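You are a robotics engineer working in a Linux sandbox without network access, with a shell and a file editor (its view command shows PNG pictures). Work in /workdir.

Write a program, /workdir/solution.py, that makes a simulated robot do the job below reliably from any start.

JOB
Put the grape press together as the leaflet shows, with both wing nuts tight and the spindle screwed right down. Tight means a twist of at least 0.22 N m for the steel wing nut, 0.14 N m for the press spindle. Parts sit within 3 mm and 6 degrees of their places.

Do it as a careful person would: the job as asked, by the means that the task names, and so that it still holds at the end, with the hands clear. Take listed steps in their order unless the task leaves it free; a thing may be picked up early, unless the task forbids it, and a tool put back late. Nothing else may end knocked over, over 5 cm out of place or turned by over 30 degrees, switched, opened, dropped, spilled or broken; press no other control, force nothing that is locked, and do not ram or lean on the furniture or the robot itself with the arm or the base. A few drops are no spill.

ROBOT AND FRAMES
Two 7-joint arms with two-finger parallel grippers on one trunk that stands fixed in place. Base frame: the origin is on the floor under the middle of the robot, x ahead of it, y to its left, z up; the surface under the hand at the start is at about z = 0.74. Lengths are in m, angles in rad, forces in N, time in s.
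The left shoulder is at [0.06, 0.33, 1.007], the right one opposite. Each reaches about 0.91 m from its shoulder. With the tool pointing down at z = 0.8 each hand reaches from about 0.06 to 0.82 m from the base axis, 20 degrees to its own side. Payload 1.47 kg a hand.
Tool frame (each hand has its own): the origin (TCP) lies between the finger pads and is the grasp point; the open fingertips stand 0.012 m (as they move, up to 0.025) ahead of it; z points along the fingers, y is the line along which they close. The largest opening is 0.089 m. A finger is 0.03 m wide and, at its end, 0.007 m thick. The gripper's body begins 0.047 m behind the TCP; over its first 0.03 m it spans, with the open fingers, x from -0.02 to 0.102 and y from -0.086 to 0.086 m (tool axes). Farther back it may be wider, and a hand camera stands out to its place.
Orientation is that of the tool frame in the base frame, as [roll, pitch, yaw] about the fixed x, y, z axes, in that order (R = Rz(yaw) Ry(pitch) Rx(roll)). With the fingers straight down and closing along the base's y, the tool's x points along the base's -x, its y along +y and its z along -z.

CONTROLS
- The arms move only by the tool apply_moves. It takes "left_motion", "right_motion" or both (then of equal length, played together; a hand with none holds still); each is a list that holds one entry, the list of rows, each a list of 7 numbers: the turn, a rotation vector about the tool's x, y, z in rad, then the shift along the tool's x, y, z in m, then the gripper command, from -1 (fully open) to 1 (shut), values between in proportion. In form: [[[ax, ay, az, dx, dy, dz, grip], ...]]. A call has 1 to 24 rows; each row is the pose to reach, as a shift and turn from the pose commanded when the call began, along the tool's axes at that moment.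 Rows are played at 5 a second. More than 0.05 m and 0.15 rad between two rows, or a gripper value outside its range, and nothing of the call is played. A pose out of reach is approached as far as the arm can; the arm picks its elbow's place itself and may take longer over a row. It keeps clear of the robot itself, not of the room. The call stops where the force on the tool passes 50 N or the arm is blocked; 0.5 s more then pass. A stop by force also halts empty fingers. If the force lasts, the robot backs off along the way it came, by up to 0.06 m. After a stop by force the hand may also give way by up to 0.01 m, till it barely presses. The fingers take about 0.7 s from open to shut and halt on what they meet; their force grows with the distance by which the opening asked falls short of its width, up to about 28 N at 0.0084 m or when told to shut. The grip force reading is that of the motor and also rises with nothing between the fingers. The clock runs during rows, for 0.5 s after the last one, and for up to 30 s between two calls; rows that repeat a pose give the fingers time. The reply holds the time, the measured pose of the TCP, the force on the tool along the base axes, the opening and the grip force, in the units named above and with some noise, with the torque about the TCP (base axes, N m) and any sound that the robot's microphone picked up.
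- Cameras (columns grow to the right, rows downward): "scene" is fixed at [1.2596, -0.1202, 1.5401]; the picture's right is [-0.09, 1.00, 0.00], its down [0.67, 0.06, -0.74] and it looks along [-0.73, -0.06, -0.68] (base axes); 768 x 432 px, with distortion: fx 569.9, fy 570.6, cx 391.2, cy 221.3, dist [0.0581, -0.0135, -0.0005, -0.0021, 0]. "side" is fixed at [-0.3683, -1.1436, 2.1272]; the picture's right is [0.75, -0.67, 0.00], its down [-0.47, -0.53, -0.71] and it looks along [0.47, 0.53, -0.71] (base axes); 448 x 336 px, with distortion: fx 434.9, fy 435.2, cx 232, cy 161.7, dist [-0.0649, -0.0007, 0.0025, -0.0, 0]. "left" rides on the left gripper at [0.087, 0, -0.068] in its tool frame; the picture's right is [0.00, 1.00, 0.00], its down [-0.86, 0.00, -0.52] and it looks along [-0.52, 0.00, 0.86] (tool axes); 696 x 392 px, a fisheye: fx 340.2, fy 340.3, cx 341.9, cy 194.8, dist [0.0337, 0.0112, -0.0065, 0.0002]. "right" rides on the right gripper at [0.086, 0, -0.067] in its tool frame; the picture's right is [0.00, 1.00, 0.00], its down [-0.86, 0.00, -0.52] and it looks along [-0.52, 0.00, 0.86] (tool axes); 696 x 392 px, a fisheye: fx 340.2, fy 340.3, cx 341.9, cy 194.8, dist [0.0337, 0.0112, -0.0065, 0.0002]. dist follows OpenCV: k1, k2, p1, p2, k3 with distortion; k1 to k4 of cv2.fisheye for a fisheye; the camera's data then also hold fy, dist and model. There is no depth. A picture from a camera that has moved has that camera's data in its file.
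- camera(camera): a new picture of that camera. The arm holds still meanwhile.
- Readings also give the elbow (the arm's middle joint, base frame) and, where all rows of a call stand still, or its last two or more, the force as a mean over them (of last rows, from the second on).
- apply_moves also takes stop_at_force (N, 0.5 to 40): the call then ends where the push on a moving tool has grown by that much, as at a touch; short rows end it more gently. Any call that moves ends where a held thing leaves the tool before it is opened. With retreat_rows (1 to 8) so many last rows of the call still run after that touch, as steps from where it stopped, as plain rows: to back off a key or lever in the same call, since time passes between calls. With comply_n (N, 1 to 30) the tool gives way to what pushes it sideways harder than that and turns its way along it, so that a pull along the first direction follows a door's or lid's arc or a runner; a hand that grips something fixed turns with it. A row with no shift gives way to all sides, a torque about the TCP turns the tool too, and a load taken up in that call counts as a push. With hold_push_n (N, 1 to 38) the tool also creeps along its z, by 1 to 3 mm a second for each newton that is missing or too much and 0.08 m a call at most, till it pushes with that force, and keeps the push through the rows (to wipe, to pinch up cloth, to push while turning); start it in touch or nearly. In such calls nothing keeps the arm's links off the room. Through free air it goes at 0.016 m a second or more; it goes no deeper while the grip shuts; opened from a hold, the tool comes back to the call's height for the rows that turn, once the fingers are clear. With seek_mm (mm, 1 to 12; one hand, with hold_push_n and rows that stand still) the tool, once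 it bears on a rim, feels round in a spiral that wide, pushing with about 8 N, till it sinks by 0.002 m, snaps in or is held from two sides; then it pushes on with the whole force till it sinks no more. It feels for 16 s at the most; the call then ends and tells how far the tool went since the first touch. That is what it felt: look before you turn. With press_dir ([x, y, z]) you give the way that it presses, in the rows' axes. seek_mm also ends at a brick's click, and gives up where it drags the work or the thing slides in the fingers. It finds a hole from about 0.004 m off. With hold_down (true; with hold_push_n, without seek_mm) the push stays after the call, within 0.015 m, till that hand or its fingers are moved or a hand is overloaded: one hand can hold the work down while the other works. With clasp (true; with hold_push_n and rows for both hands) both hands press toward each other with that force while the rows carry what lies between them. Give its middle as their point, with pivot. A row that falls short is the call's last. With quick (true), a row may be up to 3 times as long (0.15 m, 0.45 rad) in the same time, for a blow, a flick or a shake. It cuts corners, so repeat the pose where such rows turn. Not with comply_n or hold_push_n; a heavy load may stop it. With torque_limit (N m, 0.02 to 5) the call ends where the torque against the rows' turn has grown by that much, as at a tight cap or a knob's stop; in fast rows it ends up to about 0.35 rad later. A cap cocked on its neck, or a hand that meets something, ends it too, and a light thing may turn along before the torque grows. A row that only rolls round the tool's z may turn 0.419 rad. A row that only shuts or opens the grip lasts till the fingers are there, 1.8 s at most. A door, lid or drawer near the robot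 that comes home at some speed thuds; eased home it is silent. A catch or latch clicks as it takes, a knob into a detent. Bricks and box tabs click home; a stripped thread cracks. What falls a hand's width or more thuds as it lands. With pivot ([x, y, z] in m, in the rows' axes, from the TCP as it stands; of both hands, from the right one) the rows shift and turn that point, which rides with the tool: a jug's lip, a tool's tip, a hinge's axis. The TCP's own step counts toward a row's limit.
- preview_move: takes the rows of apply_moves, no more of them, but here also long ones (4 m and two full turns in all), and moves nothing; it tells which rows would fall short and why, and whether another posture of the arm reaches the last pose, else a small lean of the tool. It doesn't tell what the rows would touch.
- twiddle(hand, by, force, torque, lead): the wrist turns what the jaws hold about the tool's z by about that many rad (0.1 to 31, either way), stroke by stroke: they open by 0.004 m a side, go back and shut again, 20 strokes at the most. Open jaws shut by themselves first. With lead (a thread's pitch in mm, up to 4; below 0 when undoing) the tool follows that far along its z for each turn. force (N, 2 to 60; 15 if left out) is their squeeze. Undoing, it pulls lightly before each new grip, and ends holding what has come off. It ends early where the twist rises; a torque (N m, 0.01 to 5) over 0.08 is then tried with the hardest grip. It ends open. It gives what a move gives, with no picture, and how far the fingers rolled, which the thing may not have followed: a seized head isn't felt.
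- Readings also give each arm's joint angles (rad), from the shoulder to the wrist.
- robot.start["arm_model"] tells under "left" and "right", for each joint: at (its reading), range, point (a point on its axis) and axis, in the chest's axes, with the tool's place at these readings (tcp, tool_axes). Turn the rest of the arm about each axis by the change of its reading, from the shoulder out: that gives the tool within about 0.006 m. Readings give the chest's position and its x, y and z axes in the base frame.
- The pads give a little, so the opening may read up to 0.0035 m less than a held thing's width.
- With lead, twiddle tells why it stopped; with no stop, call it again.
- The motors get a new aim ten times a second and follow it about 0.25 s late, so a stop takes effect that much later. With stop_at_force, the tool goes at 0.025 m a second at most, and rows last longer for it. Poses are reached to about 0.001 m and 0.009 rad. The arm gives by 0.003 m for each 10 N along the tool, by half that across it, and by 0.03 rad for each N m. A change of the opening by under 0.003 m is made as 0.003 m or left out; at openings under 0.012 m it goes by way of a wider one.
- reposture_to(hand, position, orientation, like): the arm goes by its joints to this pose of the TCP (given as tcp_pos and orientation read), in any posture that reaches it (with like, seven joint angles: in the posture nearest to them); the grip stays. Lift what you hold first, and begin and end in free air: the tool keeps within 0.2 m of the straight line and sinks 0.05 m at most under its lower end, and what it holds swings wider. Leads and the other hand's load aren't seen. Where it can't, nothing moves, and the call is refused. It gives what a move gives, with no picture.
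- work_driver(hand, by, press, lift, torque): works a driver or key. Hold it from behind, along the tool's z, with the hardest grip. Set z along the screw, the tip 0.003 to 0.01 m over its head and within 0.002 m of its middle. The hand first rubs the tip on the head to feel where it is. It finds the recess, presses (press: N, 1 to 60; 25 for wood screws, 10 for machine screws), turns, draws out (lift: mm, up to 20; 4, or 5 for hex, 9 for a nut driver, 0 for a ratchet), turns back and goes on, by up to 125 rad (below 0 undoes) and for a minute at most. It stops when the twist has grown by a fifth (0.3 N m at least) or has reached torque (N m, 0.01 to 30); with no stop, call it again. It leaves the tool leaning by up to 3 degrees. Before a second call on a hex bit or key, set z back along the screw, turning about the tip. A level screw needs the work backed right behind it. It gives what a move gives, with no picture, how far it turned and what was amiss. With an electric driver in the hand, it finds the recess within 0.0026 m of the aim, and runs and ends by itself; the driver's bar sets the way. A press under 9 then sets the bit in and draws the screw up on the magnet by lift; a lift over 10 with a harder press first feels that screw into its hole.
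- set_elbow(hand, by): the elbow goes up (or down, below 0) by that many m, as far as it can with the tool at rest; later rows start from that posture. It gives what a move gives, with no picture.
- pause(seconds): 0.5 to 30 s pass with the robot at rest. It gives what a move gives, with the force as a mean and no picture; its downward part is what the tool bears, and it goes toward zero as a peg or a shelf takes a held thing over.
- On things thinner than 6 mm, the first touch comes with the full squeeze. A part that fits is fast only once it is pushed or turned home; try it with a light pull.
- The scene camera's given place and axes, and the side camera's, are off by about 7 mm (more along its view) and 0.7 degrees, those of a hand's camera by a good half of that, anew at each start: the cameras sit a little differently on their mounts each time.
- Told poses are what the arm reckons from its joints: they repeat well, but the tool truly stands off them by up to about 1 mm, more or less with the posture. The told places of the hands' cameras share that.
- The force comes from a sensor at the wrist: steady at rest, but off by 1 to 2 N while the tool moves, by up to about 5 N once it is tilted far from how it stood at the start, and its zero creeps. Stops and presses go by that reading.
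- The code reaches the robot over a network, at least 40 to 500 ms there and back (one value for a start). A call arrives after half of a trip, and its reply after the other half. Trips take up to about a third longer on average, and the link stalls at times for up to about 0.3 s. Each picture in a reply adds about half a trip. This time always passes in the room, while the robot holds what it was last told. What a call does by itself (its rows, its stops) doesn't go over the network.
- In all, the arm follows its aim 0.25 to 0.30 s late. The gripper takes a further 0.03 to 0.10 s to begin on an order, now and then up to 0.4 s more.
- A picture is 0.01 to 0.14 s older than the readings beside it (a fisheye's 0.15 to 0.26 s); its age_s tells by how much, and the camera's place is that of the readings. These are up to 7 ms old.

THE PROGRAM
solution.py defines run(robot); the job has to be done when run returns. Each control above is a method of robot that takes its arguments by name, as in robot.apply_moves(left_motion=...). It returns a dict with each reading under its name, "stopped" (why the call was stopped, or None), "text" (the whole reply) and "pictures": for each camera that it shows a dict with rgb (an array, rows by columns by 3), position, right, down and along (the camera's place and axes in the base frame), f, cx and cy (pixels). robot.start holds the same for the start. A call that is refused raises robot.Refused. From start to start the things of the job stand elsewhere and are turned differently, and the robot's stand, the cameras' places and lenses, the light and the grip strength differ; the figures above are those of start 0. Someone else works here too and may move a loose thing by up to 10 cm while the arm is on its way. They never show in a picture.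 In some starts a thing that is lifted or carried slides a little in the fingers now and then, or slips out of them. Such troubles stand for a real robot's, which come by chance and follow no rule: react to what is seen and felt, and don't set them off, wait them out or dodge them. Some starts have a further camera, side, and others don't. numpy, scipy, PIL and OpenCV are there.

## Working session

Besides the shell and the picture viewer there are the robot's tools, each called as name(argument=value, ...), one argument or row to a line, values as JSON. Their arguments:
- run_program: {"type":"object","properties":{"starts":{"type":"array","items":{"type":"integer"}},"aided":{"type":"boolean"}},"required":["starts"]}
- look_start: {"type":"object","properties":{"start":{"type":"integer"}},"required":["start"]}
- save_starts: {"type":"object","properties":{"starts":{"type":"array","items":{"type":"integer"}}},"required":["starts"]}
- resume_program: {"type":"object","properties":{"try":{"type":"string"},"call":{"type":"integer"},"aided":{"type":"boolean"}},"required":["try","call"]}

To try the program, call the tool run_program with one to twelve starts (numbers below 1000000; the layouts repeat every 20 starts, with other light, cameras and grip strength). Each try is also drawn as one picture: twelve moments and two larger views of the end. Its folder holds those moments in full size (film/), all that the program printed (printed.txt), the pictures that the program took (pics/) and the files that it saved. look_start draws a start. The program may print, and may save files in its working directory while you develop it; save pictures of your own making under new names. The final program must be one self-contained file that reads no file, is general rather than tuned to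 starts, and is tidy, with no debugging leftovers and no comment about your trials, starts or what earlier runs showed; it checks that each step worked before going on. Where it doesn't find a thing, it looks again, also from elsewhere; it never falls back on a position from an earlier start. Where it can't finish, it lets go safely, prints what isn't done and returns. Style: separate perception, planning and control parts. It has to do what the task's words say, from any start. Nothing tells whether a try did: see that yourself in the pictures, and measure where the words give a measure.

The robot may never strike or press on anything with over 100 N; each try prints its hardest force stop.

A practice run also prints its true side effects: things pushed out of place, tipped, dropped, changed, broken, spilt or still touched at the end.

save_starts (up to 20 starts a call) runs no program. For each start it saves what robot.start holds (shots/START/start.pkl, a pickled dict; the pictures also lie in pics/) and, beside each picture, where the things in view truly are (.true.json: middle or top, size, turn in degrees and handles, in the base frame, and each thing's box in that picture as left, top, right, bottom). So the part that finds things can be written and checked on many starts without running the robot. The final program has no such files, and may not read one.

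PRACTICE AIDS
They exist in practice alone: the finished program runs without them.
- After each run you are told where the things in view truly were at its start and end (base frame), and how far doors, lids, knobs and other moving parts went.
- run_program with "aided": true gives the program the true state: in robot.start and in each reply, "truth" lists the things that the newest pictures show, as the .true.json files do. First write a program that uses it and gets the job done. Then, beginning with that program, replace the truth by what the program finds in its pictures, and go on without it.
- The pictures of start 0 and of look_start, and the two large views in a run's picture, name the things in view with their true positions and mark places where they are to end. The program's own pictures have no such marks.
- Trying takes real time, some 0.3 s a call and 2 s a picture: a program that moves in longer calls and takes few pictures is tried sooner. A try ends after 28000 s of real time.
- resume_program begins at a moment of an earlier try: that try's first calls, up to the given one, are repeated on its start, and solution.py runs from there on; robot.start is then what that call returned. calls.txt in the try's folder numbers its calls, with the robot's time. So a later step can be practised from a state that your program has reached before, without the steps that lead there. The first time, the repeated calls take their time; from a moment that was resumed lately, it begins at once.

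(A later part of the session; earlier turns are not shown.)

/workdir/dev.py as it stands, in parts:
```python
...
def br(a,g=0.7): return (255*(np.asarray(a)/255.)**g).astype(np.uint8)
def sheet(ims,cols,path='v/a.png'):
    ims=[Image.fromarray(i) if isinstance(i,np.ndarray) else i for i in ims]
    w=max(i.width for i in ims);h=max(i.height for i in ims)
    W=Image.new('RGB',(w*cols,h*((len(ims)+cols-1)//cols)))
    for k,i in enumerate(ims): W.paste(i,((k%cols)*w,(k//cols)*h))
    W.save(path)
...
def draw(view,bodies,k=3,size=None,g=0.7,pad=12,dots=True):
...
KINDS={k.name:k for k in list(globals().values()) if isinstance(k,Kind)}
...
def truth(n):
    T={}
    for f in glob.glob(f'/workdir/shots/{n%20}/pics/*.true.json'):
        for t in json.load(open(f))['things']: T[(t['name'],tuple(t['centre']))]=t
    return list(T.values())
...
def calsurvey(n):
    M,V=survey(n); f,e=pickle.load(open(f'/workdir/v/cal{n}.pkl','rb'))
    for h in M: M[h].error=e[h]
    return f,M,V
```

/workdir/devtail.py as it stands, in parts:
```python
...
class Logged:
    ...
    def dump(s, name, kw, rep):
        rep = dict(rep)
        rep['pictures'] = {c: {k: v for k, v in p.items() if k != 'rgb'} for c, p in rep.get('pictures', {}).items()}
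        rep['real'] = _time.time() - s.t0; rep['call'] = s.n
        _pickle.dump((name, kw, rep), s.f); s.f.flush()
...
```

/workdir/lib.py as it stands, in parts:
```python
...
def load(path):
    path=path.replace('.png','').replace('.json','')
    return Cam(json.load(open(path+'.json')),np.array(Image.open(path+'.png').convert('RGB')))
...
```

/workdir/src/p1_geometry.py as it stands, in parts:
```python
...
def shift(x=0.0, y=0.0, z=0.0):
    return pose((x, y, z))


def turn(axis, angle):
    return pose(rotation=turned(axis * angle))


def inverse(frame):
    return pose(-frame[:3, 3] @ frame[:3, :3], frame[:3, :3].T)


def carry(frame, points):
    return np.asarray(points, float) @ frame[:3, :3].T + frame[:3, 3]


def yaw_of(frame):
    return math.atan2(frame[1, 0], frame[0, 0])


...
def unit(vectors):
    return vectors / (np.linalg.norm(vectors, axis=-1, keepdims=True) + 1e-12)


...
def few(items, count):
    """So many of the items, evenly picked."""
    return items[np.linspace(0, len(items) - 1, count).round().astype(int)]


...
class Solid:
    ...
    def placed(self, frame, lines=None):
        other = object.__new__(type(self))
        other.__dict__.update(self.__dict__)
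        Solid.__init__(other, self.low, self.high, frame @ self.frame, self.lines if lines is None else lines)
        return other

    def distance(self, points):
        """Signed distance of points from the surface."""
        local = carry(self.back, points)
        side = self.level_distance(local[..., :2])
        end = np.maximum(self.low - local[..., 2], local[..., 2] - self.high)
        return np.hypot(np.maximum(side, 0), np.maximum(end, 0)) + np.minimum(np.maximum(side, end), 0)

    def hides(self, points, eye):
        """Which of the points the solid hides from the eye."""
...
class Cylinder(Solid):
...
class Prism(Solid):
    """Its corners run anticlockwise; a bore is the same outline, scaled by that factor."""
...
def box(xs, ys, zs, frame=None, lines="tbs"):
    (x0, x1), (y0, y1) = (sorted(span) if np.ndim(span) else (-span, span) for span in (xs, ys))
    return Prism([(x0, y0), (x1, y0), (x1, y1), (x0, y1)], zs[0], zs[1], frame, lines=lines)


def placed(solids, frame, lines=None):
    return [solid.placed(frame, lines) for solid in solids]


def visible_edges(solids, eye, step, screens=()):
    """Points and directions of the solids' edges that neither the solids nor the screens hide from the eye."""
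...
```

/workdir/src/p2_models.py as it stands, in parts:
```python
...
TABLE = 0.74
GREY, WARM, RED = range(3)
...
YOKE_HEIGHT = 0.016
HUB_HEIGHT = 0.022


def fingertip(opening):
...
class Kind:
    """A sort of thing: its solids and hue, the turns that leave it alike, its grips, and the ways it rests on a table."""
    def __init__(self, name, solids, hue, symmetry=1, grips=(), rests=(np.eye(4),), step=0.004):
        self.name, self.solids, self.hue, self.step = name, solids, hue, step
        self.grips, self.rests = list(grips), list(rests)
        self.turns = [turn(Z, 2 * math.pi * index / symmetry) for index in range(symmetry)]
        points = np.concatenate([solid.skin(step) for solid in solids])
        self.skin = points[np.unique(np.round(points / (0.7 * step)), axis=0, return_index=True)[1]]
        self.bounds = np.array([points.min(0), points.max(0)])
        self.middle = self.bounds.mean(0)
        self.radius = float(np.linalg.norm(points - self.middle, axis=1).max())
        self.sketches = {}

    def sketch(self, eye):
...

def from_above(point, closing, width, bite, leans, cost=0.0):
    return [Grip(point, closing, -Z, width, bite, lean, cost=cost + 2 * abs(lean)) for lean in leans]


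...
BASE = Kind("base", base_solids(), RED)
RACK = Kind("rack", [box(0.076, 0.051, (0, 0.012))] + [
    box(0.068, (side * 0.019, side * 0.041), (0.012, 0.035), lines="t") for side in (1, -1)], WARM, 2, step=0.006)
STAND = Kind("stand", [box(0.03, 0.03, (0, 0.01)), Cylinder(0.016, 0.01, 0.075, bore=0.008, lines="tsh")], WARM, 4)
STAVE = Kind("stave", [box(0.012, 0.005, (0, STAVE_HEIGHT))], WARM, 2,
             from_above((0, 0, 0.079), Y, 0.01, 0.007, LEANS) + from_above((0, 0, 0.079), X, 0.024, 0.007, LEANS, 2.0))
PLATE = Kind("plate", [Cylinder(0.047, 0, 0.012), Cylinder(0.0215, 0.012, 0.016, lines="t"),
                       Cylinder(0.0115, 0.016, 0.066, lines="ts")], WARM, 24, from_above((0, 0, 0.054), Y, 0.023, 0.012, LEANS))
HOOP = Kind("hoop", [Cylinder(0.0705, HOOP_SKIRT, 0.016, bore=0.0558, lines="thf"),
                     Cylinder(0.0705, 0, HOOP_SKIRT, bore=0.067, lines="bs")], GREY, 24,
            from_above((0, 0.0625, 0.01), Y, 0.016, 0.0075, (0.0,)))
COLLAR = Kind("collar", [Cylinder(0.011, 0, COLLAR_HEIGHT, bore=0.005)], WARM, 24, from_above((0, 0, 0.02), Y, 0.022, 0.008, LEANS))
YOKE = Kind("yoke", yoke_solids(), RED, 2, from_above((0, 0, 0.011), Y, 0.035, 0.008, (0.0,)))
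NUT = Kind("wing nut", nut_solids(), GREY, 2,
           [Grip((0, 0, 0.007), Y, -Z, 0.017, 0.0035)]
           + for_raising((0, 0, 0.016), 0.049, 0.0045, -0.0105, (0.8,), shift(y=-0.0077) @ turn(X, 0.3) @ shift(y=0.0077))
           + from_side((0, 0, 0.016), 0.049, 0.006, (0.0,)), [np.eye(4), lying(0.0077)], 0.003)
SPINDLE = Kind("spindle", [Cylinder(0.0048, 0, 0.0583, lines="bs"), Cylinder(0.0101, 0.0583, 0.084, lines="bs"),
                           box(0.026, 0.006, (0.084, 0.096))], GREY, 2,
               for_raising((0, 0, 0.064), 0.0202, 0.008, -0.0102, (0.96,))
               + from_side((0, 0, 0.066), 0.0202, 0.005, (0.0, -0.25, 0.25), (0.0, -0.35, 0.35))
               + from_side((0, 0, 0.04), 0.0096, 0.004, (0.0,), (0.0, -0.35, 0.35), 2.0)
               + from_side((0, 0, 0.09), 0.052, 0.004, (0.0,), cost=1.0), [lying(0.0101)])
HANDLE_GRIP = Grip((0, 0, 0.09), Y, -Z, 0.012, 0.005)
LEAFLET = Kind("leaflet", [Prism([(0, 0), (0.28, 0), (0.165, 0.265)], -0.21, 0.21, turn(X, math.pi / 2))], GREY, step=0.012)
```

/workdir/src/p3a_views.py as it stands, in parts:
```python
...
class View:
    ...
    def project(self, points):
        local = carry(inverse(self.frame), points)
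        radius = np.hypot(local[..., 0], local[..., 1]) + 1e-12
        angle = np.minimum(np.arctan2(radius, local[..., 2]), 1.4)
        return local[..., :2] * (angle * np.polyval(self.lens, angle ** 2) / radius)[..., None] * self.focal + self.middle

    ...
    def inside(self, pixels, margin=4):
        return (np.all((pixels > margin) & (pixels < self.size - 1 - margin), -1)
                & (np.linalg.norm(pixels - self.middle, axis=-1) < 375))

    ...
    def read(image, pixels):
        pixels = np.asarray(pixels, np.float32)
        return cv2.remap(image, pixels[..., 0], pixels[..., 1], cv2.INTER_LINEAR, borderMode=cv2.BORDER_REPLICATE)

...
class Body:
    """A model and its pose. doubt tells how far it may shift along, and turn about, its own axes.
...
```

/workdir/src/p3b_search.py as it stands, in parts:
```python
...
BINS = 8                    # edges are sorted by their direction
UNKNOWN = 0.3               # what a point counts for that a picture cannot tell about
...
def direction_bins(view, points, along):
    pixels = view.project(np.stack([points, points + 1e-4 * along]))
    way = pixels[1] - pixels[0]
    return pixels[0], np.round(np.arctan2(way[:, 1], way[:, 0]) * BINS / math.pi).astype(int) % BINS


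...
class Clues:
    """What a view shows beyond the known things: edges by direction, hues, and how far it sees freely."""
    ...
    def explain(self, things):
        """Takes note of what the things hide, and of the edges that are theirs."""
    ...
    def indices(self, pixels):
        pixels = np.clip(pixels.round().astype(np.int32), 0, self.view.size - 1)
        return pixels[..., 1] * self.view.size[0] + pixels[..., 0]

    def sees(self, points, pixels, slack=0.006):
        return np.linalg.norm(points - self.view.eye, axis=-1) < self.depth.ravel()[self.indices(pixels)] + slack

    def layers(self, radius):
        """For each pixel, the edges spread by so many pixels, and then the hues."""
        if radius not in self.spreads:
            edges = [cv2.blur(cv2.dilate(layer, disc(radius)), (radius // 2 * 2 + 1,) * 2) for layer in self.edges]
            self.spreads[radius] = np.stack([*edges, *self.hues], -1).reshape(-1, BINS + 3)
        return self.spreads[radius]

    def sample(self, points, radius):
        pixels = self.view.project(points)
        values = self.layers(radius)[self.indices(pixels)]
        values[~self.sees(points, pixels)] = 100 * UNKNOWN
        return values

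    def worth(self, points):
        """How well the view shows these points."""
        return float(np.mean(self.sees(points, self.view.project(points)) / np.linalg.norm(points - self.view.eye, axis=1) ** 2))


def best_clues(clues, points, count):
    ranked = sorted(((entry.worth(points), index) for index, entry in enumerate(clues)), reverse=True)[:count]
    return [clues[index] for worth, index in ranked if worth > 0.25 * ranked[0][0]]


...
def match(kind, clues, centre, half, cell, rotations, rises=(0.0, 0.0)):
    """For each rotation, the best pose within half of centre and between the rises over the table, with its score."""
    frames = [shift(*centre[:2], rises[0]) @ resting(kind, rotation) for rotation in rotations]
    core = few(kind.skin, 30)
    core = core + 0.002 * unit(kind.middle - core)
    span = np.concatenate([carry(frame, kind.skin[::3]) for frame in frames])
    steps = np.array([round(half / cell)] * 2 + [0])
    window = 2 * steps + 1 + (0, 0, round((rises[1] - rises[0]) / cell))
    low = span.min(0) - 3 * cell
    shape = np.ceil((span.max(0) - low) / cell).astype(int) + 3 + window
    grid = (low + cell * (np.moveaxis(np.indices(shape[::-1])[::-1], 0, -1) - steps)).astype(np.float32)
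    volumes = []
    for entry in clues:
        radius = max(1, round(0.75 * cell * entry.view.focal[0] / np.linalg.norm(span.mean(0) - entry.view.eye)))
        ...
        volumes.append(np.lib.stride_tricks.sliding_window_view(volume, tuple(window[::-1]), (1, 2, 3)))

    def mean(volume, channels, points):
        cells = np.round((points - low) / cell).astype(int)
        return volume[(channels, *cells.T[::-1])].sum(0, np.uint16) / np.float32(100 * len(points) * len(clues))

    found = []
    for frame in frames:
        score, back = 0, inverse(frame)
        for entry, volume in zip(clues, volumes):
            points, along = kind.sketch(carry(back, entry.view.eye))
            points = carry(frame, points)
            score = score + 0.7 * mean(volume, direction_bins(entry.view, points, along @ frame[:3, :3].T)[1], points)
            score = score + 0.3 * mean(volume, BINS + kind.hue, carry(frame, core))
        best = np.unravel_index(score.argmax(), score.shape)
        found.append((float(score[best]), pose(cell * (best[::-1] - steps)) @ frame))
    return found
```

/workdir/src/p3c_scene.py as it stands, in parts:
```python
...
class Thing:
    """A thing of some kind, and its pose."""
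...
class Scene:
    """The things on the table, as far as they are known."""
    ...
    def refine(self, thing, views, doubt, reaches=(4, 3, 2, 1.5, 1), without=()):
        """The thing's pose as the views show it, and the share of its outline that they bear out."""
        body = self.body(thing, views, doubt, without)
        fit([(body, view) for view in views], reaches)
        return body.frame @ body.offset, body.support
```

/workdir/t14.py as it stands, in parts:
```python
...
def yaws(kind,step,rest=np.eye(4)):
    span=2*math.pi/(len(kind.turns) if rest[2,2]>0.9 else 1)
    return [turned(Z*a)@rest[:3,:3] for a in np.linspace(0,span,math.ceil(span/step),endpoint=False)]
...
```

View /workdir/v/a.png

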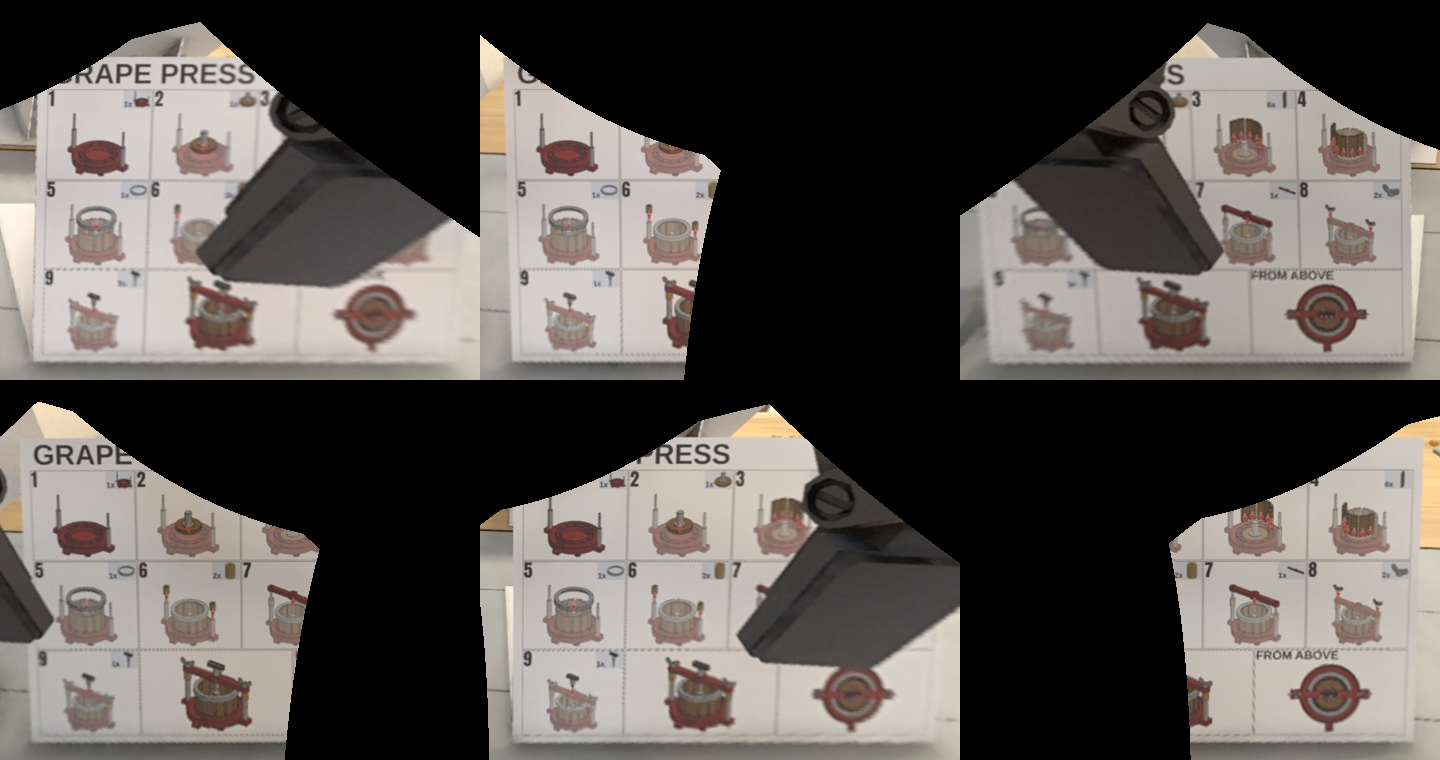

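```bash
cd /workdir; python3 - <<'E'
s=open('src/p2_models.py').read()
a=s.index('LEAFLET = Kind')
s=s[:a]+'''LEAFLET = Kind("leaflet", leaflet_solids(), GREY, step=0.012)
FULL_RACK = Kind("rack of staves", RACK.solids + [solid for slot in SLOTS for solid in placed(STAVE.solids, slot)], WARM, 2)
'''
s=s.replace('''def from_above(''','''def leaflet_solids():
    slant = shift(z=0.004) @ turn(Y, -1.05)
    panels = (((0.007, 0.269), 0.2), ((0.091, 0.18), 0.2), ((0.091, 0.269), 0.1))
    return [box((0, 0.19), 0.21, (0, 0.003), lines="t"), box((0, 0.3), 0.21, (-0.003, 0), slant, "t")] + [
        box(*panel, (0.0005, 0.0006), slant, "t") for panel in panels]


def from_above(''')
s=s.replace('''HUB_HEIGHT = 0.022
''','''HUB_HEIGHT = 0.022
SLOTS = [shift(x, y, 0.014) for x in (-0.048, 0, 0.048) for y in (-0.03, 0.03)]
''')
open('src/p2_models.py','w').write(s)
s=open('src/p3b_search.py').read()
s=s.replace('''    def worth(self, points):''','''    def rate(self, kind, frame):
        """How much of the thing shows, and how well the edges and the hues there bear the pose out."""
        points, along, _ = visible_edges(placed(kind.solids, frame), self.view.eye, 0.5 * kind.step)
        pixels, bins = direction_bins(self.view, points, along)
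        seen = self.sees(points, pixels)
        if seen.sum() < 0.3 * len(seen):
            return 0.0, 0.0, 0.0
        edges = self.layers(1)[self.indices(pixels[seen]), bins[seen]]
        core = carry(frame, kind.core)
        pixels = self.view.project(core)
        hues = self.hues[kind.hue].ravel()[self.indices(pixels[self.sees(core, pixels)])]
        return seen.mean() / np.sum((points.mean(0) - self.view.eye) ** 2), edges.mean() / 100, hues.sum() / max(100 * len(hues), 1)

    def worth(self, points):''')
s=s.replace('''    core = few(kind.skin, 30)
    core = core + 0.002 * unit(kind.middle - core)
''','').replace("carry(frame, core))\n        best","carry(frame, kind.core))\n        best")
open('src/p3b_search.py','w').write(s)
s=open('src/p2_models.py').read()
s=s.replace('''        self.sketches = {}
''','''        self.core = few(self.skin + 0.002 * unit(self.middle - self.skin), 30)
        self.sketches = {}
''')
open('src/p2_models.py','w').write(s)
E
cat > t17.py <<'E'
from t14 import *
def tiles(half):
    xs=np.arange(0.24+half,0.92,2*half); ys=np.arange(-0.74+half,0.6,2*half)
    return [(x,y) for x in xs for y in ys]
def propose(kind,C,centres,half,cell,rots,rises=(0.0,0.0)):
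    out=[]
    for x,y in centres:
        pts=np.array([(x+a,y+b,TABLE+0.02) for a in np.linspace(-half,half,5) for b in np.linspace(-half,half,5)])
        cs=best_clues(C,pts,4)
        if cs: out+=match(kind,cs,(x,y),half,cell,rots,rises)
    out.sort(key=lambda e:-e[0]); return out
def distinct(kind,out,count,gap=0.015):
    kept=[]
    for s,f in out:
        if all(np.linalg.norm(carry(f,kind.middle)-carry(g,kind.middle))>gap for _,g in kept):
            kept.append((s,f))
            if len(kept)==count: break
    return kept
def rating(kind,C,f):
    r=np.array([c.rate(kind,f) for c in C]); return r[:,0]@r[:,1:]/(r[:,0].sum()+1e-9)
def verify(sc,kind,C,f,doubt=(.005,.005,0,0,0,.1)):
    t=Thing(kind,f); cs=best_clues(C,carry(f,kind.core),6)
    f,sup=sc.refine(t,[c.view for c in cs],doubt,(5,3,2,1.5))
    return f,sup,rating(kind,cs,f)
if __name__=='__main__':
  for n in map(int,sys.argv[1:]):
    f,M,V=calsurvey(n); sc=Scene(); sc.things=[Thing(BASE,f)]; C=[Clues(v,sc.things) for v in V]; T=truth(n)
    print('start',n,'base',rating(BASE,C,f))
    for kind,count,half,cell in ((LEAFLET,1,.17,.008),(FULL_RACK,2,.085,.005),(HOOP,1,.085,.004),(PLATE,1,.085,.004),(YOKE,1,.085,.004),(STAND,1,.085,.004),(COLLAR,2,.056,.003),(SPINDLE,1,.056,.003),(NUT,2,.056,.003)):
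        t0=time.time()
        rots=[r for rest in kind.rests for r in yaws(kind,min(0.3,1.6*cell/kind.radius),rest)]
        if kind is LEAFLET: rots=[r for r in rots if r[0,0]>0.5]
        out=distinct(kind,propose(kind,C,tiles(half),half,cell,rots),count+2,max(.015,kind.radius/2)); t1=time.time()
        res=[(s,*verify(sc,kind,C,f)) for s,f in out]; res.sort(key=lambda r:-(r[3][0]*.7+r[3][1]*.3))
        print(' %-8s %3d %.0f+%.0fs'%(kind.name[:8],len(rots),t1-t0,time.time()-t1),' | '.join('%.2f %.2f %.2f %.2f'%(s,sup,*r) for s,f,sup,r in res[:count+1]))
        new=[Thing(kind,r[1]) for r in res[:count]]; sc.things+=new
        for c in C: c.explain(new)
    pickle.dump([(t.kind.name,t.frame) for t in sc.things],open(f'v/scene{n}.pkl','wb'))
E
python3 t17.py 0 1 > /tmp/a.txt & python3 t17.py 2 3 > /tmp/b.txt; wait; cat /tmp/a.txt /tmp/b.txt
```

```text
start 0 base [0.2567 0.8413]
 leaflet   43 2+1s 0.51 0.57 0.25 0.92 | 0.54 0.41 0.16 0.89
 rack of   41 4+2s 0.70 0.81 0.51 0.95 | 0.71 0.82 0.48 0.95 | 0.46 0.43 0.16 0.84
 hoop       3 1+1s 0.81 0.98 0.72 1.00 | 0.49 0.38 0.15 1.00
 plate      3 2+0s 0.70 0.90 0.66 0.67 | 0.41 0.45 0.15 0.74
 yoke      60 3+1s 0.56 0.97 0.71 0.92 | 0.40 0.44 0.27 0.64
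 stand     14 2+0s 0.45 0.44 0.19 0.84 | 0.46 0.46 0.18 0.79
 collar     2 2+0s 0.80 0.99 0.76 1.00 | 0.80 0.94 0.67 0.97 | 0.50 0.72 0.39 0.68
 spindle   72 5+0s 0.51 0.59 0.24 0.97 | 0.51 0.59 0.23 0.98
 wing nut  53 4+0s 0.53 0.82 0.43 0.99 | 0.59 0.69 0.35 1.00 | 0.57 0.64 0.26 1.00
start 1 base [0.2506 0.7763]
 leaflet   43 2+1s 0.51 0.42 0.18 0.80 | 0.48 0.34 0.12 0.89
 rack of   41 3+2s 0.59 0.86 0.56 0.89 | 0.68 0.78 0.46 0.82 | 0.42 0.43 0.22 0.69
 hoop       3 1+0s 0.76 0.91 0.66 1.00 | 0.49 0.43 0.20 0.95
 plate      3 1+0s 0.59 0.84 0.59 0.37 | 0.36 0.55 0.12 1.00
 yoke      60 3+1s 0.68 0.84 0.62 0.78 | 0.42 0.41 0.25 0.56
 stand     14 2+0s 0.40 0.97 0.62 0.90 | 0.41 0.53 0.14 0.97
 collar     2 1+0s 0.60 0.94 0.68 0.93 | 0.43 0.73 0.48 0.63 | 0.40 0.70 0.32 0.49
 spindle   72 5+0s 0.55 0.48 0.27 0.95 | 0.52 0.52 0.25 0.99
 wing nut  53 3+0s 0.54 0.70 0.33 1.00 | 0.56 0.51 0.22 0.99 | 0.55 0.65 0.21 1.00
start 2 base [0.2418 0.8711]
 leaflet   43 2+1s 0.52 0.64 0.44 0.82 | 0.51 0.57 0.29 0.97
 rack of   41 4+2s 0.74 0.82 0.49 0.94 | 0.70 0.78 0.45 0.93 | 0.42 0.47 0.23 0.60
 hoop       3 1+1s 0.79 0.91 0.64 1.00 | 0.44 0.38 0.15 1.00
 plate      3 2+0s 0.65 0.87 0.62 0.59 | 0.36 0.34 0.09 0.99
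 yoke      60 4+1s 0.72 0.82 0.60 0.92 | 0.34 0.43 0.20 0.52
 stand     14 2+0s 0.69 0.83 0.51 0.93 | 0.40 0.48 0.11 1.00
 collar     2 1+0s 0.77 0.96 0.64 0.92 | 0.75 0.91 0.63 0.91 | 0.42 0.45 0.12 1.00
 spindle   72 5+0s 0.54 0.73 0.36 0.98 | 0.49 0.55 0.24 1.00
 wing nut  53 4+0s 0.67 0.85 0.49 1.00 | 0.69 0.80 0.44 1.00 | 0.55 0.58 0.23 1.00
start 3 base [0.2487 0.8836]
 leaflet   43 2+1s 0.59 0.80 0.50 0.97 | 0.55 0.40 0.22 0.96
 rack of   41 3+2s 0.72 0.85 0.55 0.96 | 0.74 0.84 0.55 0.94 | 0.43 0.50 0.30 0.61
 hoop       3 1+0s 0.82 0.96 0.70 1.00 | 0.48 0.29 0.16 1.00
 plate      3 1+0s 0.69 0.89 0.64 0.63 | 0.47 0.53 0.25 0.60
 yoke      60 3+1s 0.59 0.97 0.74 0.93 | 0.41 0.41 0.22 0.69
 stand     14 2+0s 0.72 0.89 0.61 0.98 | 0.41 0.35 0.22 0.80
 collar     2 1+0s 0.82 0.98 0.73 0.96 | 0.45 0.93 0.67 0.94 | 0.50 0.66 0.28 0.67
 spindle   72 5+0s 0.65 0.85 0.50 1.00 | 0.50 0.47 0.17 1.00
 wing nut  53 3+0s 0.69 0.88 0.47 1.00 | 0.70 0.86 0.47 1.00 | 0.55 0.54 0.26 1.00
```

```bash
cd /workdir; python3 - <<'E'
s=open('src/p3b_search.py').read()
s=s.replace('''self.spreads[radius] = np.stack([*edges, *self.hues], -1).reshape(-1, BINS + 3)''','''self.spreads[radius] = np.stack([*edges, *self.hues, np.full_like(edges[0], 100)], -1).reshape(-1, BINS + 4)''')
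s=s.replace('''"""For each pixel, the edges spread by so many pixels, and then the hues."""''','''"""For each pixel, in percent: the edges spread by so many pixels, the hues, and that it is seen."""''')
s=s.replace('''values[~self.sees(points, pixels)] = 100 * UNKNOWN''','''values[~self.sees(points, pixels)] = [100 * UNKNOWN] * (BINS + 3) + [0]''')
s=s.replace('''/ np.float32(100 * len(points) * len(clues))''','''/ np.float32(100 * len(points))''')
s=s.replace('''        score, back = 0, inverse(frame)
''','''        score, seen, back, core = 0, 0, inverse(frame), carry(frame, kind.core)
''')
s=s.replace('''            score = score + 0.3 * mean(volume, BINS + kind.hue, carry(frame, kind.core))
''','''            score = score + 0.3 * mean(volume, BINS + kind.hue, core) - UNKNOWN
            seen = seen + mean(volume, BINS + 3, core[::3])
        score = UNKNOWN + score / (seen + 0.6)
''')
open('src/p3b_search.py','w').write(s)
s=open('t17.py').read()
s=s.replace("cs=best_clues(C,pts,4)","cs=best_clues(C,pts,6)")
open('t17.py','w').write(s)
E
cat >> dev.py <<'E'
def overlay(view,things,k=1,g=0.7):
    im=Image.fromarray(br(view.rgb,g)); im=im.resize((int(im.width*k),int(im.height*k)),Image.BICUBIC); d=ImageDraw.Draw(im)
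    for i,t in enumerate(things):
        p=view.project(visible_edges(placed(t.kind.solids,t.frame),view.eye,0.004,view.screens)[0])
        for u,v in (p[view.inside(p)]+0.5)*k: d.point((u,v),fill=[(0,255,0),(0,255,255),(255,255,0),(255,0,255)][i%4])
    return im
def loadscene(n):
    sc=Scene(); sc.things=[Thing(KINDS[k],f) for k,f in pickle.load(open(f'/workdir/v/scene{n}.pkl','rb'))]; return sc
def closeup(V,kind,frame,count=3,size=200,dots=True,screens=()):
    pts=carry(frame,kind.core); vs=sorted([v for v in V if v.inside(v.project(pts),10).all() and not any(s.hides(pts,v.eye).any() for s in v.screens)],key=lambda v:np.linalg.norm(v.eye-pts.mean(0)))[:count]
    return [draw(v,[Body(kind.solids,frame,np.ones(6),screens=screens)],size=size,dots=dots) for v in vs]+[Image.new('RGB',(size,size))]*(count-len(vs))
E
python3 t17.py 0 1 > /tmp/a.txt & python3 t17.py 2 3 > /tmp/b.txt; wait; cat /tmp/a.txt /tmp/b.txt; python3 - <<'E'
from dev import *
ims=[]
for n in (0,1):
    f,M,V=calsurvey(n); sc=loadscene(n); ims+=[overlay(V[i],sc.things) for i in (9,13,16)]
sheet([ims[i] for i in (0,3,1,4,2,5)],2)
E
```

```text
start 0 base [0.2567 0.8413]
 leaflet   43 3+1s 0.65 0.62 0.35 0.87 | 0.63 0.50 0.23 0.92
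 rack of   41 5+2s 0.68 0.81 0.51 0.95 | 0.71 0.82 0.48 0.95 | 0.48 0.56 0.22 0.73
 hoop       3 2+1s 0.74 0.98 0.72 1.00 | 0.50 0.46 0.13 1.00
 plate      3 2+0s 0.65 0.90 0.66 0.67 | 0.47 0.71 0.16 1.00
 yoke      60 5+1s 0.68 0.97 0.71 0.92 | 0.40 0.48 0.25 0.71
 stand     14 3+0s 0.66 0.92 0.59 0.93 | 0.57 0.66 0.16 0.98
 collar     2 2+0s 0.76 0.98 0.75 0.92 | 0.74 0.94 0.67 0.97 | 0.58 0.96 0.28 1.00
 spindle   72 7+0s 0.55 0.78 0.37 0.95 | 0.54 0.64 0.30 0.79
 wing nut  53 5+0s 0.67 0.88 0.52 1.00 | 0.67 0.84 0.50 1.00 | 0.53 0.57 0.27 1.00
start 1 base [0.2506 0.7763]
 leaflet   43 3+1s 0.66 0.82 0.43 0.99 | 0.65 0.59 0.47 0.65
 rack of   41 4+2s 0.69 0.81 0.52 0.90 | 0.65 0.78 0.46 0.82 | 0.43 0.43 0.22 0.69
 hoop       3 2+0s 0.75 0.91 0.66 1.00 | 0.48 0.35 0.15 1.00
 plate      3 2+0s 0.56 0.84 0.59 0.37 | 0.45 0.43 0.12 1.00
start 2 base [0.2418 0.8711]
 leaflet   43 3+1s 0.71 0.84 0.49 0.99 | 0.62 0.60 0.34 0.89
 rack of   41 5+1s 0.71 0.82 0.49 0.94 | 0.67 0.78 0.45 0.93 | 0.44 0.47 0.23 0.60
 hoop       3 2+0s 0.73 0.91 0.64 1.00 | 0.44 0.40 0.00 0.00
 plate      3 2+0s 0.60 0.87 0.62 0.59 | 0.42 0.36 0.11 0.99
 yoke      60 5+1s 0.72 0.82 0.60 0.92 | 0.43 0.43 0.20 0.52
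 stand     14 3+0s 0.66 0.83 0.51 0.93 | 0.54 0.52 0.14 0.97
 collar     2 2+0s 0.72 0.96 0.65 0.90 | 0.70 0.90 0.63 0.92 | 0.52 0.81 0.18 1.00
 spindle   72 7+0s 0.53 0.73 0.36 0.98 | 0.49 0.61 0.00 0.00
 wing nut  53 5+0s 0.65 0.85 0.49 1.00 | 0.65 0.80 0.44 1.00 | 0.51 0.57 0.23 1.00
start 3 base [0.2487 0.8836]
 leaflet   43 3+1s 0.72 0.80 0.50 0.97 | 0.63 0.54 0.33 0.90
 rack of   41 4+2s 0.71 0.85 0.55 0.96 | 0.72 0.84 0.55 0.94 | 0.44 0.50 0.30 0.61
 hoop       3 2+0s 0.75 0.96 0.70 1.00 | 0.52 0.41 0.00 0.00
 plate      3 2+0s 0.64 0.90 0.65 0.63 | 0.51 0.50 0.16 1.00Traceback (most recent call last):
  File "/workdir/t17.py", line 34, in <module>
    res=[(s,*verify(sc,kind,C,f)) for s,f in out]; res.sort(key=lambda r:-(r[3][0]*.7+r[3][1]*.3))
             ~~~~~~^^^^^^^^^^^^^
  File "/workdir/t17.py", line 23, in verify
    f,sup=sc.refine(t,[c.view for c in cs],doubt,(5,3,2,1.5))
          ~~~~~~~~~^^^^^^^^^^^^^^^^^^^^^^^^^^^^^^^^^^^^^^^^^^
  File "/workdir/src/p3c_scene.py", line 63, in refine
    fit([(body, view) for view in views], reaches)
    ~~~^^^^^^^^^^^^^^^^^^^^^^^^^^^^^^^^^^^^^^^^^^^
  File "/workdir/src/p3a_views.py", line 123, in fit
    stiffness = np.concatenate([entry.doubt for entry in slots]) ** -2.0
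                ~~~~~~~~~~~~~~^^^^^^^^^^^^^^^^^^^^^^^^^^^^^^^^^^
ValueError: need at least one array to concatenate
Traceback (most recent call last):
  File "/workdir/t17.py", line 34, in <module>
    res=[(s,*verify(sc,kind,C,f)) for s,f in out]; res.sort(key=lambda r:-(r[3][0]*.7+r[3][1]*.3))
             ~~~~~~^^^^^^^^^^^^^
  File "/workdir/t17.py", line 23, in verify
    f,sup=sc.refine(t,[c.view for c in cs],doubt,(5,3,2,1.5))
          ~~~~~~~~~^^^^^^^^^^^^^^^^^^^^^^^^^^^^^^^^^^^^^^^^^^
  File "/workdir/src/p3c_scene.py", line 63, in refine
    fit([(body, view) for view in views], reaches)
    ~~~^^^^^^^^^^^^^^^^^^^^^^^^^^^^^^^^^^^^^^^^^^^
  File "/workdir/src/p3a_views.py", line 123, in fit
    stiffness = np.concatenate([entry.doubt for entry in slots]) ** -2.0
                ~~~~~~~~~~~~~~^^^^^^^^^^^^^^^^^^^^^^^^^^^^^^^^^^
ValueError: need at least one array to concatenate
```

View /workdir/v/a.png

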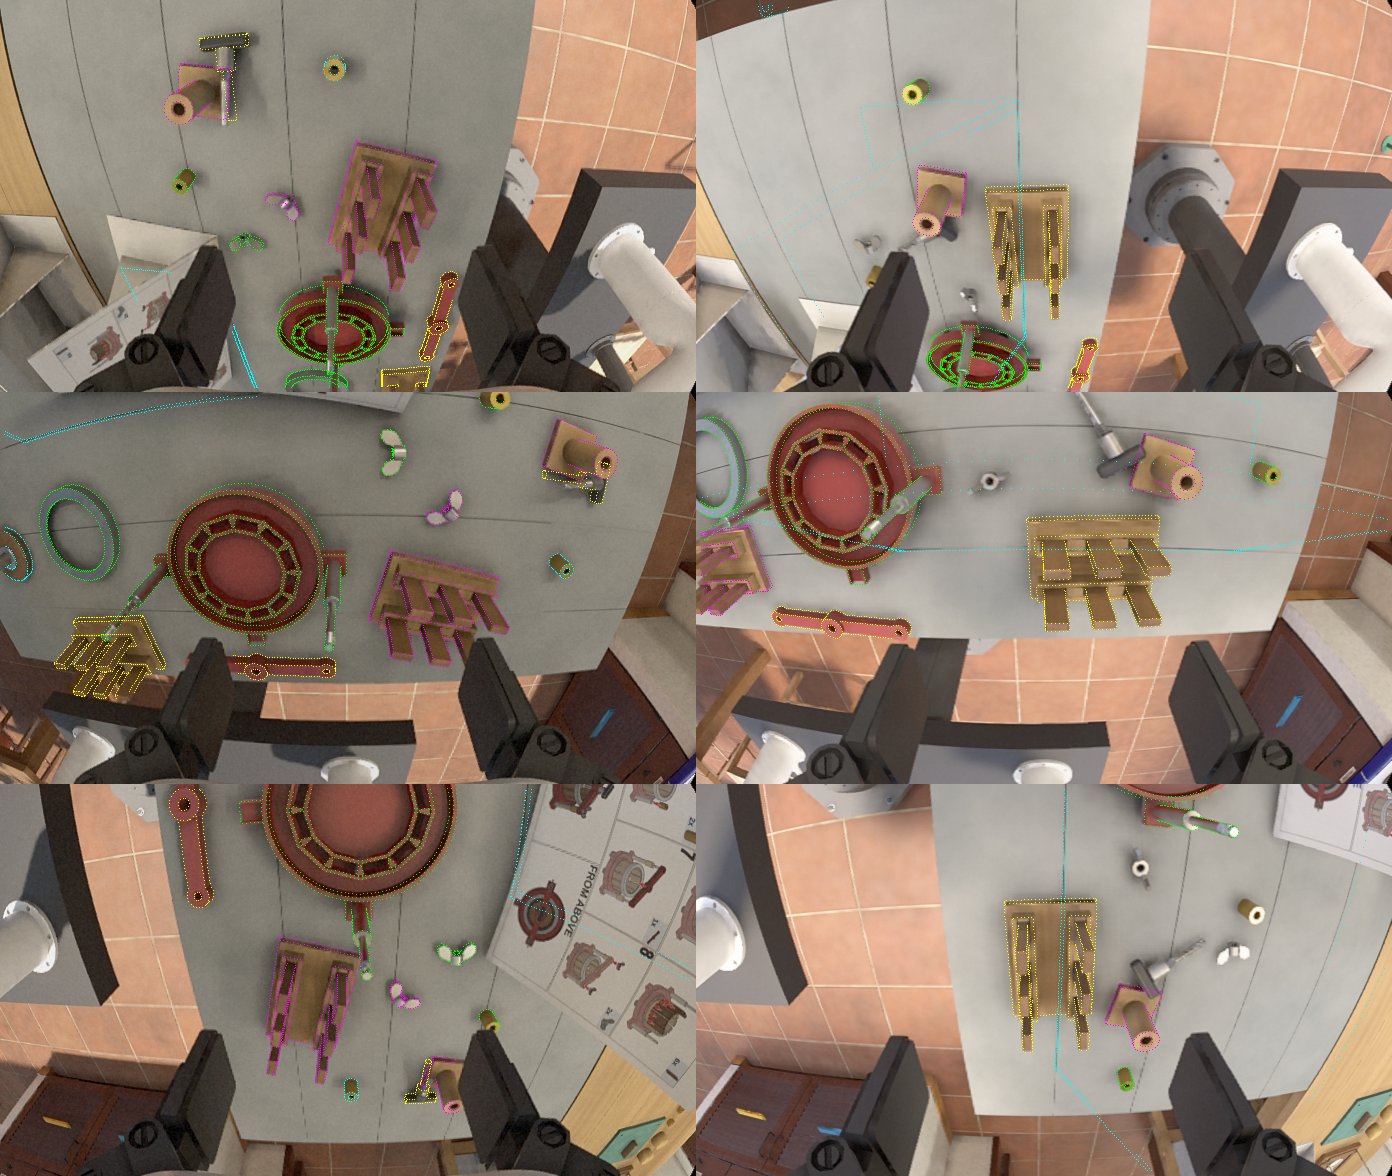

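```bash
cd /workdir; python3 - <<'E'
s=open('src/p2_models.py').read()
s=s.replace('''    return [box((0, 0.19), 0.21, (0, 0.003), lines="t"), box((0, 0.3), 0.21, (-0.003, 0), slant, "t")] + [
        box(*panel, (0.0005, 0.0006), slant, "t") for panel in panels]''','''    prop = Prism([(0.004, 0), (0.18, 0), (0.145, 0.245)], -0.19, 0.19, turn(X, math.pi / 2), lines="")
    return [box((0, 0.19), 0.21, (0, 0.003), lines="t"), box((0, 0.3), 0.21, (-0.003, 0), slant, "t"), prop] + [
        box(*panel, (0.0005, 0.0006), slant, "t") for panel in panels]''')
open('src/p2_models.py','w').write(s)
E
cat > t18.py <<'E'
from t17 import *
def clash(sc,kind,f):
    for t in sc.things:
        if np.linalg.norm(t.middle-carry(f,kind.middle))<t.kind.radius+kind.radius:
            a=carry(inverse(f)@t.frame,few(t.kind.skin,300)); b=carry(inverse(t.frame)@f,few(kind.skin,300))
            if min([s.distance(a).min() for s in kind.solids]+[s.distance(b).min() for s in t.kind.solids])<-0.004: return True
    return False
if __name__=='__main__':
  for n in map(int,sys.argv[1:]):
    f,M,V=calsurvey(n); sc=Scene(); sc.things=[Thing(BASE,f)]; C=[Clues(v,sc.things) for v in V]; T=truth(n)
    for kind,count,half,cell in ((FULL_RACK,2,.085,.005),(HOOP,1,.085,.004),(PLATE,1,.085,.004),(YOKE,1,.085,.004),(STAND,1,.085,.004)):
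        rots=[r for rest in kind.rests for r in yaws(kind,min(0.3,1.6*cell/kind.radius),rest)]
        out=distinct(kind,propose(kind,C,tiles(half),half,cell,rots),count,max(.015,kind.radius/2)); t1=time.time()
        res=[(s,*verify(sc,kind,C,f)) for s,f in out]
        print(kind.name[:5],' '.join('%.2f/%.2f'%(s,r[0]) for s,f,sup,r in res),end=' ')
        new=[Thing(kind,r[1]) for r in res[:count]]; sc.things+=new
        for c in C: c.explain(new)
    pickle.dump([(t.kind.name,t.frame) for t in sc.things],open(f'v/scene{n}.pkl','wb'))
    kind,half,cell=LEAFLET,.17,.006
    rots=[r for r in yaws(kind,0.04) if r[0,0]>0.5]
    out=[e for e in propose(kind,C,tiles(half),half,cell,rots)[:100] if not clash(sc,kind,e[1])]
    res=[(s,*verify(sc,kind,C,f)) for s,f in distinct(kind,out,3,0.03)]
    print('\n',n,' | '.join('%.2f %.2f %.2f %.2f (%.3f %.3f %.2f)'%(s,sup,*r,*f[:2,3],yaw_of(f)) for s,f,sup,r in res),flush=True)
E
python3 t18.py 0 1 2 3 4 5 > /tmp/a.txt & python3 t18.py 6 7 8 9 10 11 > /tmp/b.txt; wait; cat /tmp/a.txt /tmp/b.txt
```

```text
rack  0.71/0.48 0.68/0.51 hoop 0.74/0.72 plate 0.65/0.66 yoke 0.68/0.71 stand 0.66/0.59 
 0 0.64 0.72 0.33 0.88 (0.773 -0.172 -0.14) | 0.64 0.58 0.33 0.87 (0.762 -0.099 -0.00) | 0.60 0.54 0.32 0.81 (0.762 0.205 -0.00)
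rack  0.69/0.52 0.65/0.46 hoop 0.75/0.66 plate 0.56/0.59 yoke 0.64/0.62 stand 0.71/0.60 
 1 0.67 0.67 0.50 0.55 (0.256 0.264 -0.00) | 0.61 0.52 0.27 0.98 (0.830 0.060 0.03) | 0.60 0.58 0.28 0.87 (0.829 0.007 -0.06)
rack  0.71/0.49 0.67/0.45 hoop 0.73/0.64 plate 0.60/0.62 yoke 0.72/0.60 stand 0.66/0.51 
 2 0.65 0.67 0.53 0.76 (0.208 0.217 -0.00) | 0.62 0.70 0.53 0.77 (0.207 -0.090 -0.00) | 0.59 0.80 0.48 0.95 (0.786 -0.332 0.07)
rack  0.72/0.55 0.71/0.55 hoop 0.75/0.70 plate 0.64/0.65 yoke 0.68/0.74 stand 0.67/0.61 
 3 0.73 0.76 0.46 0.91 (0.680 -0.196 0.06) | 0.64 0.41 0.20 0.94 (0.684 -0.116 -0.02) | 0.63 0.32 0.12 0.95 (0.718 -0.093 -0.24)
rack  0.69/0.49 0.63/0.46 hoop 0.66/0.60 plate 0.55/0.55 yoke 0.66/0.65 stand 0.68/0.63 
 4 0.67 0.68 0.49 0.73 (0.206 0.230 -0.00) | 0.65 0.89 0.52 0.99 (0.783 -0.205 -0.09) | 0.64 0.67 0.53 0.81 (0.206 -0.088 -0.00)
rack  0.69/0.44 0.67/0.48 hoop 0.72/0.66 plate 0.55/0.64 yoke 0.69/0.60 stand 0.67/0.50 
 5 0.61 0.76 0.57 0.72 (0.206 -0.083 0.00) | 0.59 0.81 0.47 0.86 (0.791 -0.059 -0.15) | 0.58 0.68 0.47 0.76 (0.206 -0.006 -0.00)
rack  0.72/0.50 0.71/0.51 hoop 0.74/0.66 plate 0.62/0.63 yoke 0.69/0.71 stand 0.70/0.56 
 6 0.69 0.68 0.47 0.85 (0.159 -0.063 -0.00) | 0.67 0.67 0.42 0.90 (0.756 -0.044 -0.19) | 0.65 0.75 0.33 0.90 (0.762 0.003 -0.21)
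rack  0.70/0.51 0.69/0.45 hoop 0.74/0.66 plate 0.59/0.58 yoke 0.66/0.64 stand 0.67/0.58 
 7 0.64 0.63 0.47 0.69 (0.206 0.177 0.00) | 0.63 0.64 0.47 0.85 (0.207 -0.135 0.00) | 0.61 0.51 0.28 0.92 (0.824 -0.083 -0.07)
rack  0.67/0.53 0.65/0.45 hoop 0.69/0.64 plate 0.57/0.59 yoke 0.72/0.72 stand 0.72/0.63 
 8 0.72 0.67 0.38 0.94 (0.679 -0.096 0.15) | 0.65 0.61 0.35 0.97 (0.662 -0.107 0.01) | 0.63 0.38 0.17 0.98 (0.708 -0.128 0.32)
rack  0.68/0.51 0.64/0.42 hoop 0.68/0.52 plate 0.56/0.48 yoke 0.68/0.66 stand 0.70/0.62 
 9 0.69 0.50 0.34 0.99 (0.652 -0.060 -0.00) | 0.63 0.73 0.48 0.97 (0.651 -0.021 0.00) | 0.61 0.43 0.25 0.86 (0.660 0.239 -0.04)
rack  0.74/0.53 0.70/0.50 hoop 0.74/0.71 plate 0.60/0.66 yoke 0.72/0.71 stand 0.69/0.61 
 10 0.76 0.81 0.54 0.90 (0.754 -0.064 -0.08) | 0.68 0.55 0.32 0.83 (0.763 0.267 -0.00) | 0.63 0.66 0.38 0.98 (0.754 -0.006 -0.05)
rack  0.72/0.54 0.67/0.48 hoop 0.73/0.70 plate 0.58/0.59 yoke 0.70/0.68 stand 0.64/0.60 
 11 0.69 0.79 0.62 0.82 (0.206 -0.078 0.00) | 0.67 0.80 0.42 0.97 (0.809 -0.250 0.20) | 0.67 0.69 0.58 0.82 (0.206 0.218 -0.00)
```

```bash
cd /workdir; python3 - <<'E'
s=open('src/p2_models.py').read()
a=s.index('def leaflet_solids'); b=s.index('def from_above')
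s=s[:a]+'''def leaflet_solids():
    """A slanted sheet on a card, with its panels' frames, and rings that stand for its drawings."""
    slant = shift(z=0.004) @ turn(Y, -1.05)
    solids = [Prism([(0.004, 0), (0.18, 0), (0.145, 0.245)], -0.19, 0.19, turn(X, math.pi / 2), lines=""),
              box((0, 0.19), 0.21, (0, 0.003), lines=""), box((0, 0.3), 0.21, (-0.003, 0), slant, "t"),
              box((0.091, 0.18), 0.2, (0.0005, 0.0006), slant, "t")]
    drawings = [*itertools.product((0.125, 0.207), (0.148, 0.048, -0.052, -0.152)), (0.04, 0.15), (0.042, 0.022), (0.045, -0.128)]
    return solids + [Cylinder(0.022, 0.0005, 0.0006, slant @ shift(*spot), bore=0.012, lines="th") for spot in drawings]


'''+s[b:]
open('src/p2_models.py','w').write(s)
E
cat > t19.py <<'E'
from t18 import *
for n in map(int,sys.argv[1:]):
    f,M,V=calsurvey(n); sc=loadscene(n); C=[Clues(v,sc.things) for v in V]; t0=time.time()
    kind,half,cell=LEAFLET,.17,.006
    rots=[r for r in yaws(kind,0.04) if r[0,0]>0.7]
    out=[e for e in propose(kind,C,[(x,y) for x in (.7,1.0) for y in (-.6,-.3,0,.3)],half,cell,rots)[:100] if not clash(sc,kind,e[1])]
    res=[(s,*verify(sc,kind,C,f)) for s,f in distinct(kind,out,3,0.03)]
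    print(n,'%.0fs'%(time.time()-t0),' | '.join('%.2f %.2f %.2f %.2f (%.3f %.3f %.2f)'%(s,sup,*r,*f[:2,3],yaw_of(f)) for s,f,sup,r in res),flush=True)
E
python3 t19.py 0 1 2 3 4 5 > /tmp/a.txt & python3 t19.py 6 7 8 9 10 11 > /tmp/b.txt; wait; cat /tmp/a.txt /tmp/b.txt
```

```text
0 8s 0.58 0.41 0.13 0.94 (0.776 -0.153 -0.17) | 0.51 0.34 0.11 0.94 (0.775 -0.151 0.20) | 0.50 0.32 0.13 0.96 (0.775 -0.022 0.23)
1 7s 0.60 0.65 0.33 0.97 (0.835 -0.004 -0.01) | 0.53 0.31 0.11 0.96 (0.820 -0.138 -0.30) | 0.53 0.41 0.18 0.96 (0.840 -0.160 0.15)
2 7s 0.56 0.57 0.26 0.96 (0.786 -0.332 0.07) | 0.56 0.26 0.09 0.92 (0.775 -0.437 -0.02) | 0.53 0.19 0.05 0.92 (0.788 -0.529 0.71)
3 7s 0.68 0.47 0.22 0.92 (0.683 -0.175 0.08) | 0.60 0.28 0.09 0.90 (0.772 -0.446 0.47) | 0.59 0.32 0.11 0.90 (0.728 -0.208 0.44)
4 8s 0.56 0.62 0.31 0.99 (0.784 -0.205 -0.09) | 0.52 0.25 0.09 1.00 (0.777 -0.149 -0.20) | 0.51 0.30 0.10 0.97 (0.752 -0.376 -0.28)
5 8s 0.57 0.36 0.17 0.87 (0.779 -0.141 -0.15) | 0.54 0.60 0.27 0.91 (0.791 -0.058 -0.15) | 0.50 0.30 0.10 0.88 (0.784 -0.070 -0.40)
6 8s 0.62 0.68 0.32 0.88 (0.765 0.001 -0.19) | 0.61 0.41 0.18 0.88 (0.749 -0.148 -0.08) | 0.54 0.33 0.12 0.93 (0.763 -0.149 0.24)
7 7s 0.58 0.57 0.29 0.97 (0.833 -0.009 -0.01) | 0.51 0.32 0.13 0.98 (0.817 -0.137 -0.20) | 0.49 0.31 0.14 0.93 (0.846 -0.167 0.20)
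8 7s 0.72 0.57 0.31 0.94 (0.679 -0.092 0.15) | 0.63 0.38 0.14 0.94 (0.738 -0.201 0.36) | 0.58 0.30 0.09 0.96 (0.787 -0.233 0.76)
9 7s 0.65 0.57 0.32 0.98 (0.652 -0.018 0.00) | 0.60 0.33 0.12 0.96 (0.720 -0.129 0.36) | 0.59 0.34 0.15 0.99 (0.658 -0.145 0.07)
10 7s 0.66 0.69 0.34 0.93 (0.757 -0.073 -0.11) | 0.54 0.33 0.11 0.95 (0.778 -0.087 0.28) | 0.53 0.33 0.11 0.93 (0.779 -0.075 -0.36)
11 7s 0.55 0.69 0.33 0.98 (0.815 -0.248 0.20) | 0.50 0.34 0.13 0.98 (0.778 -0.094 0.30) | 0.50 0.28 0.08 0.99 (0.789 -0.221 0.59)
```

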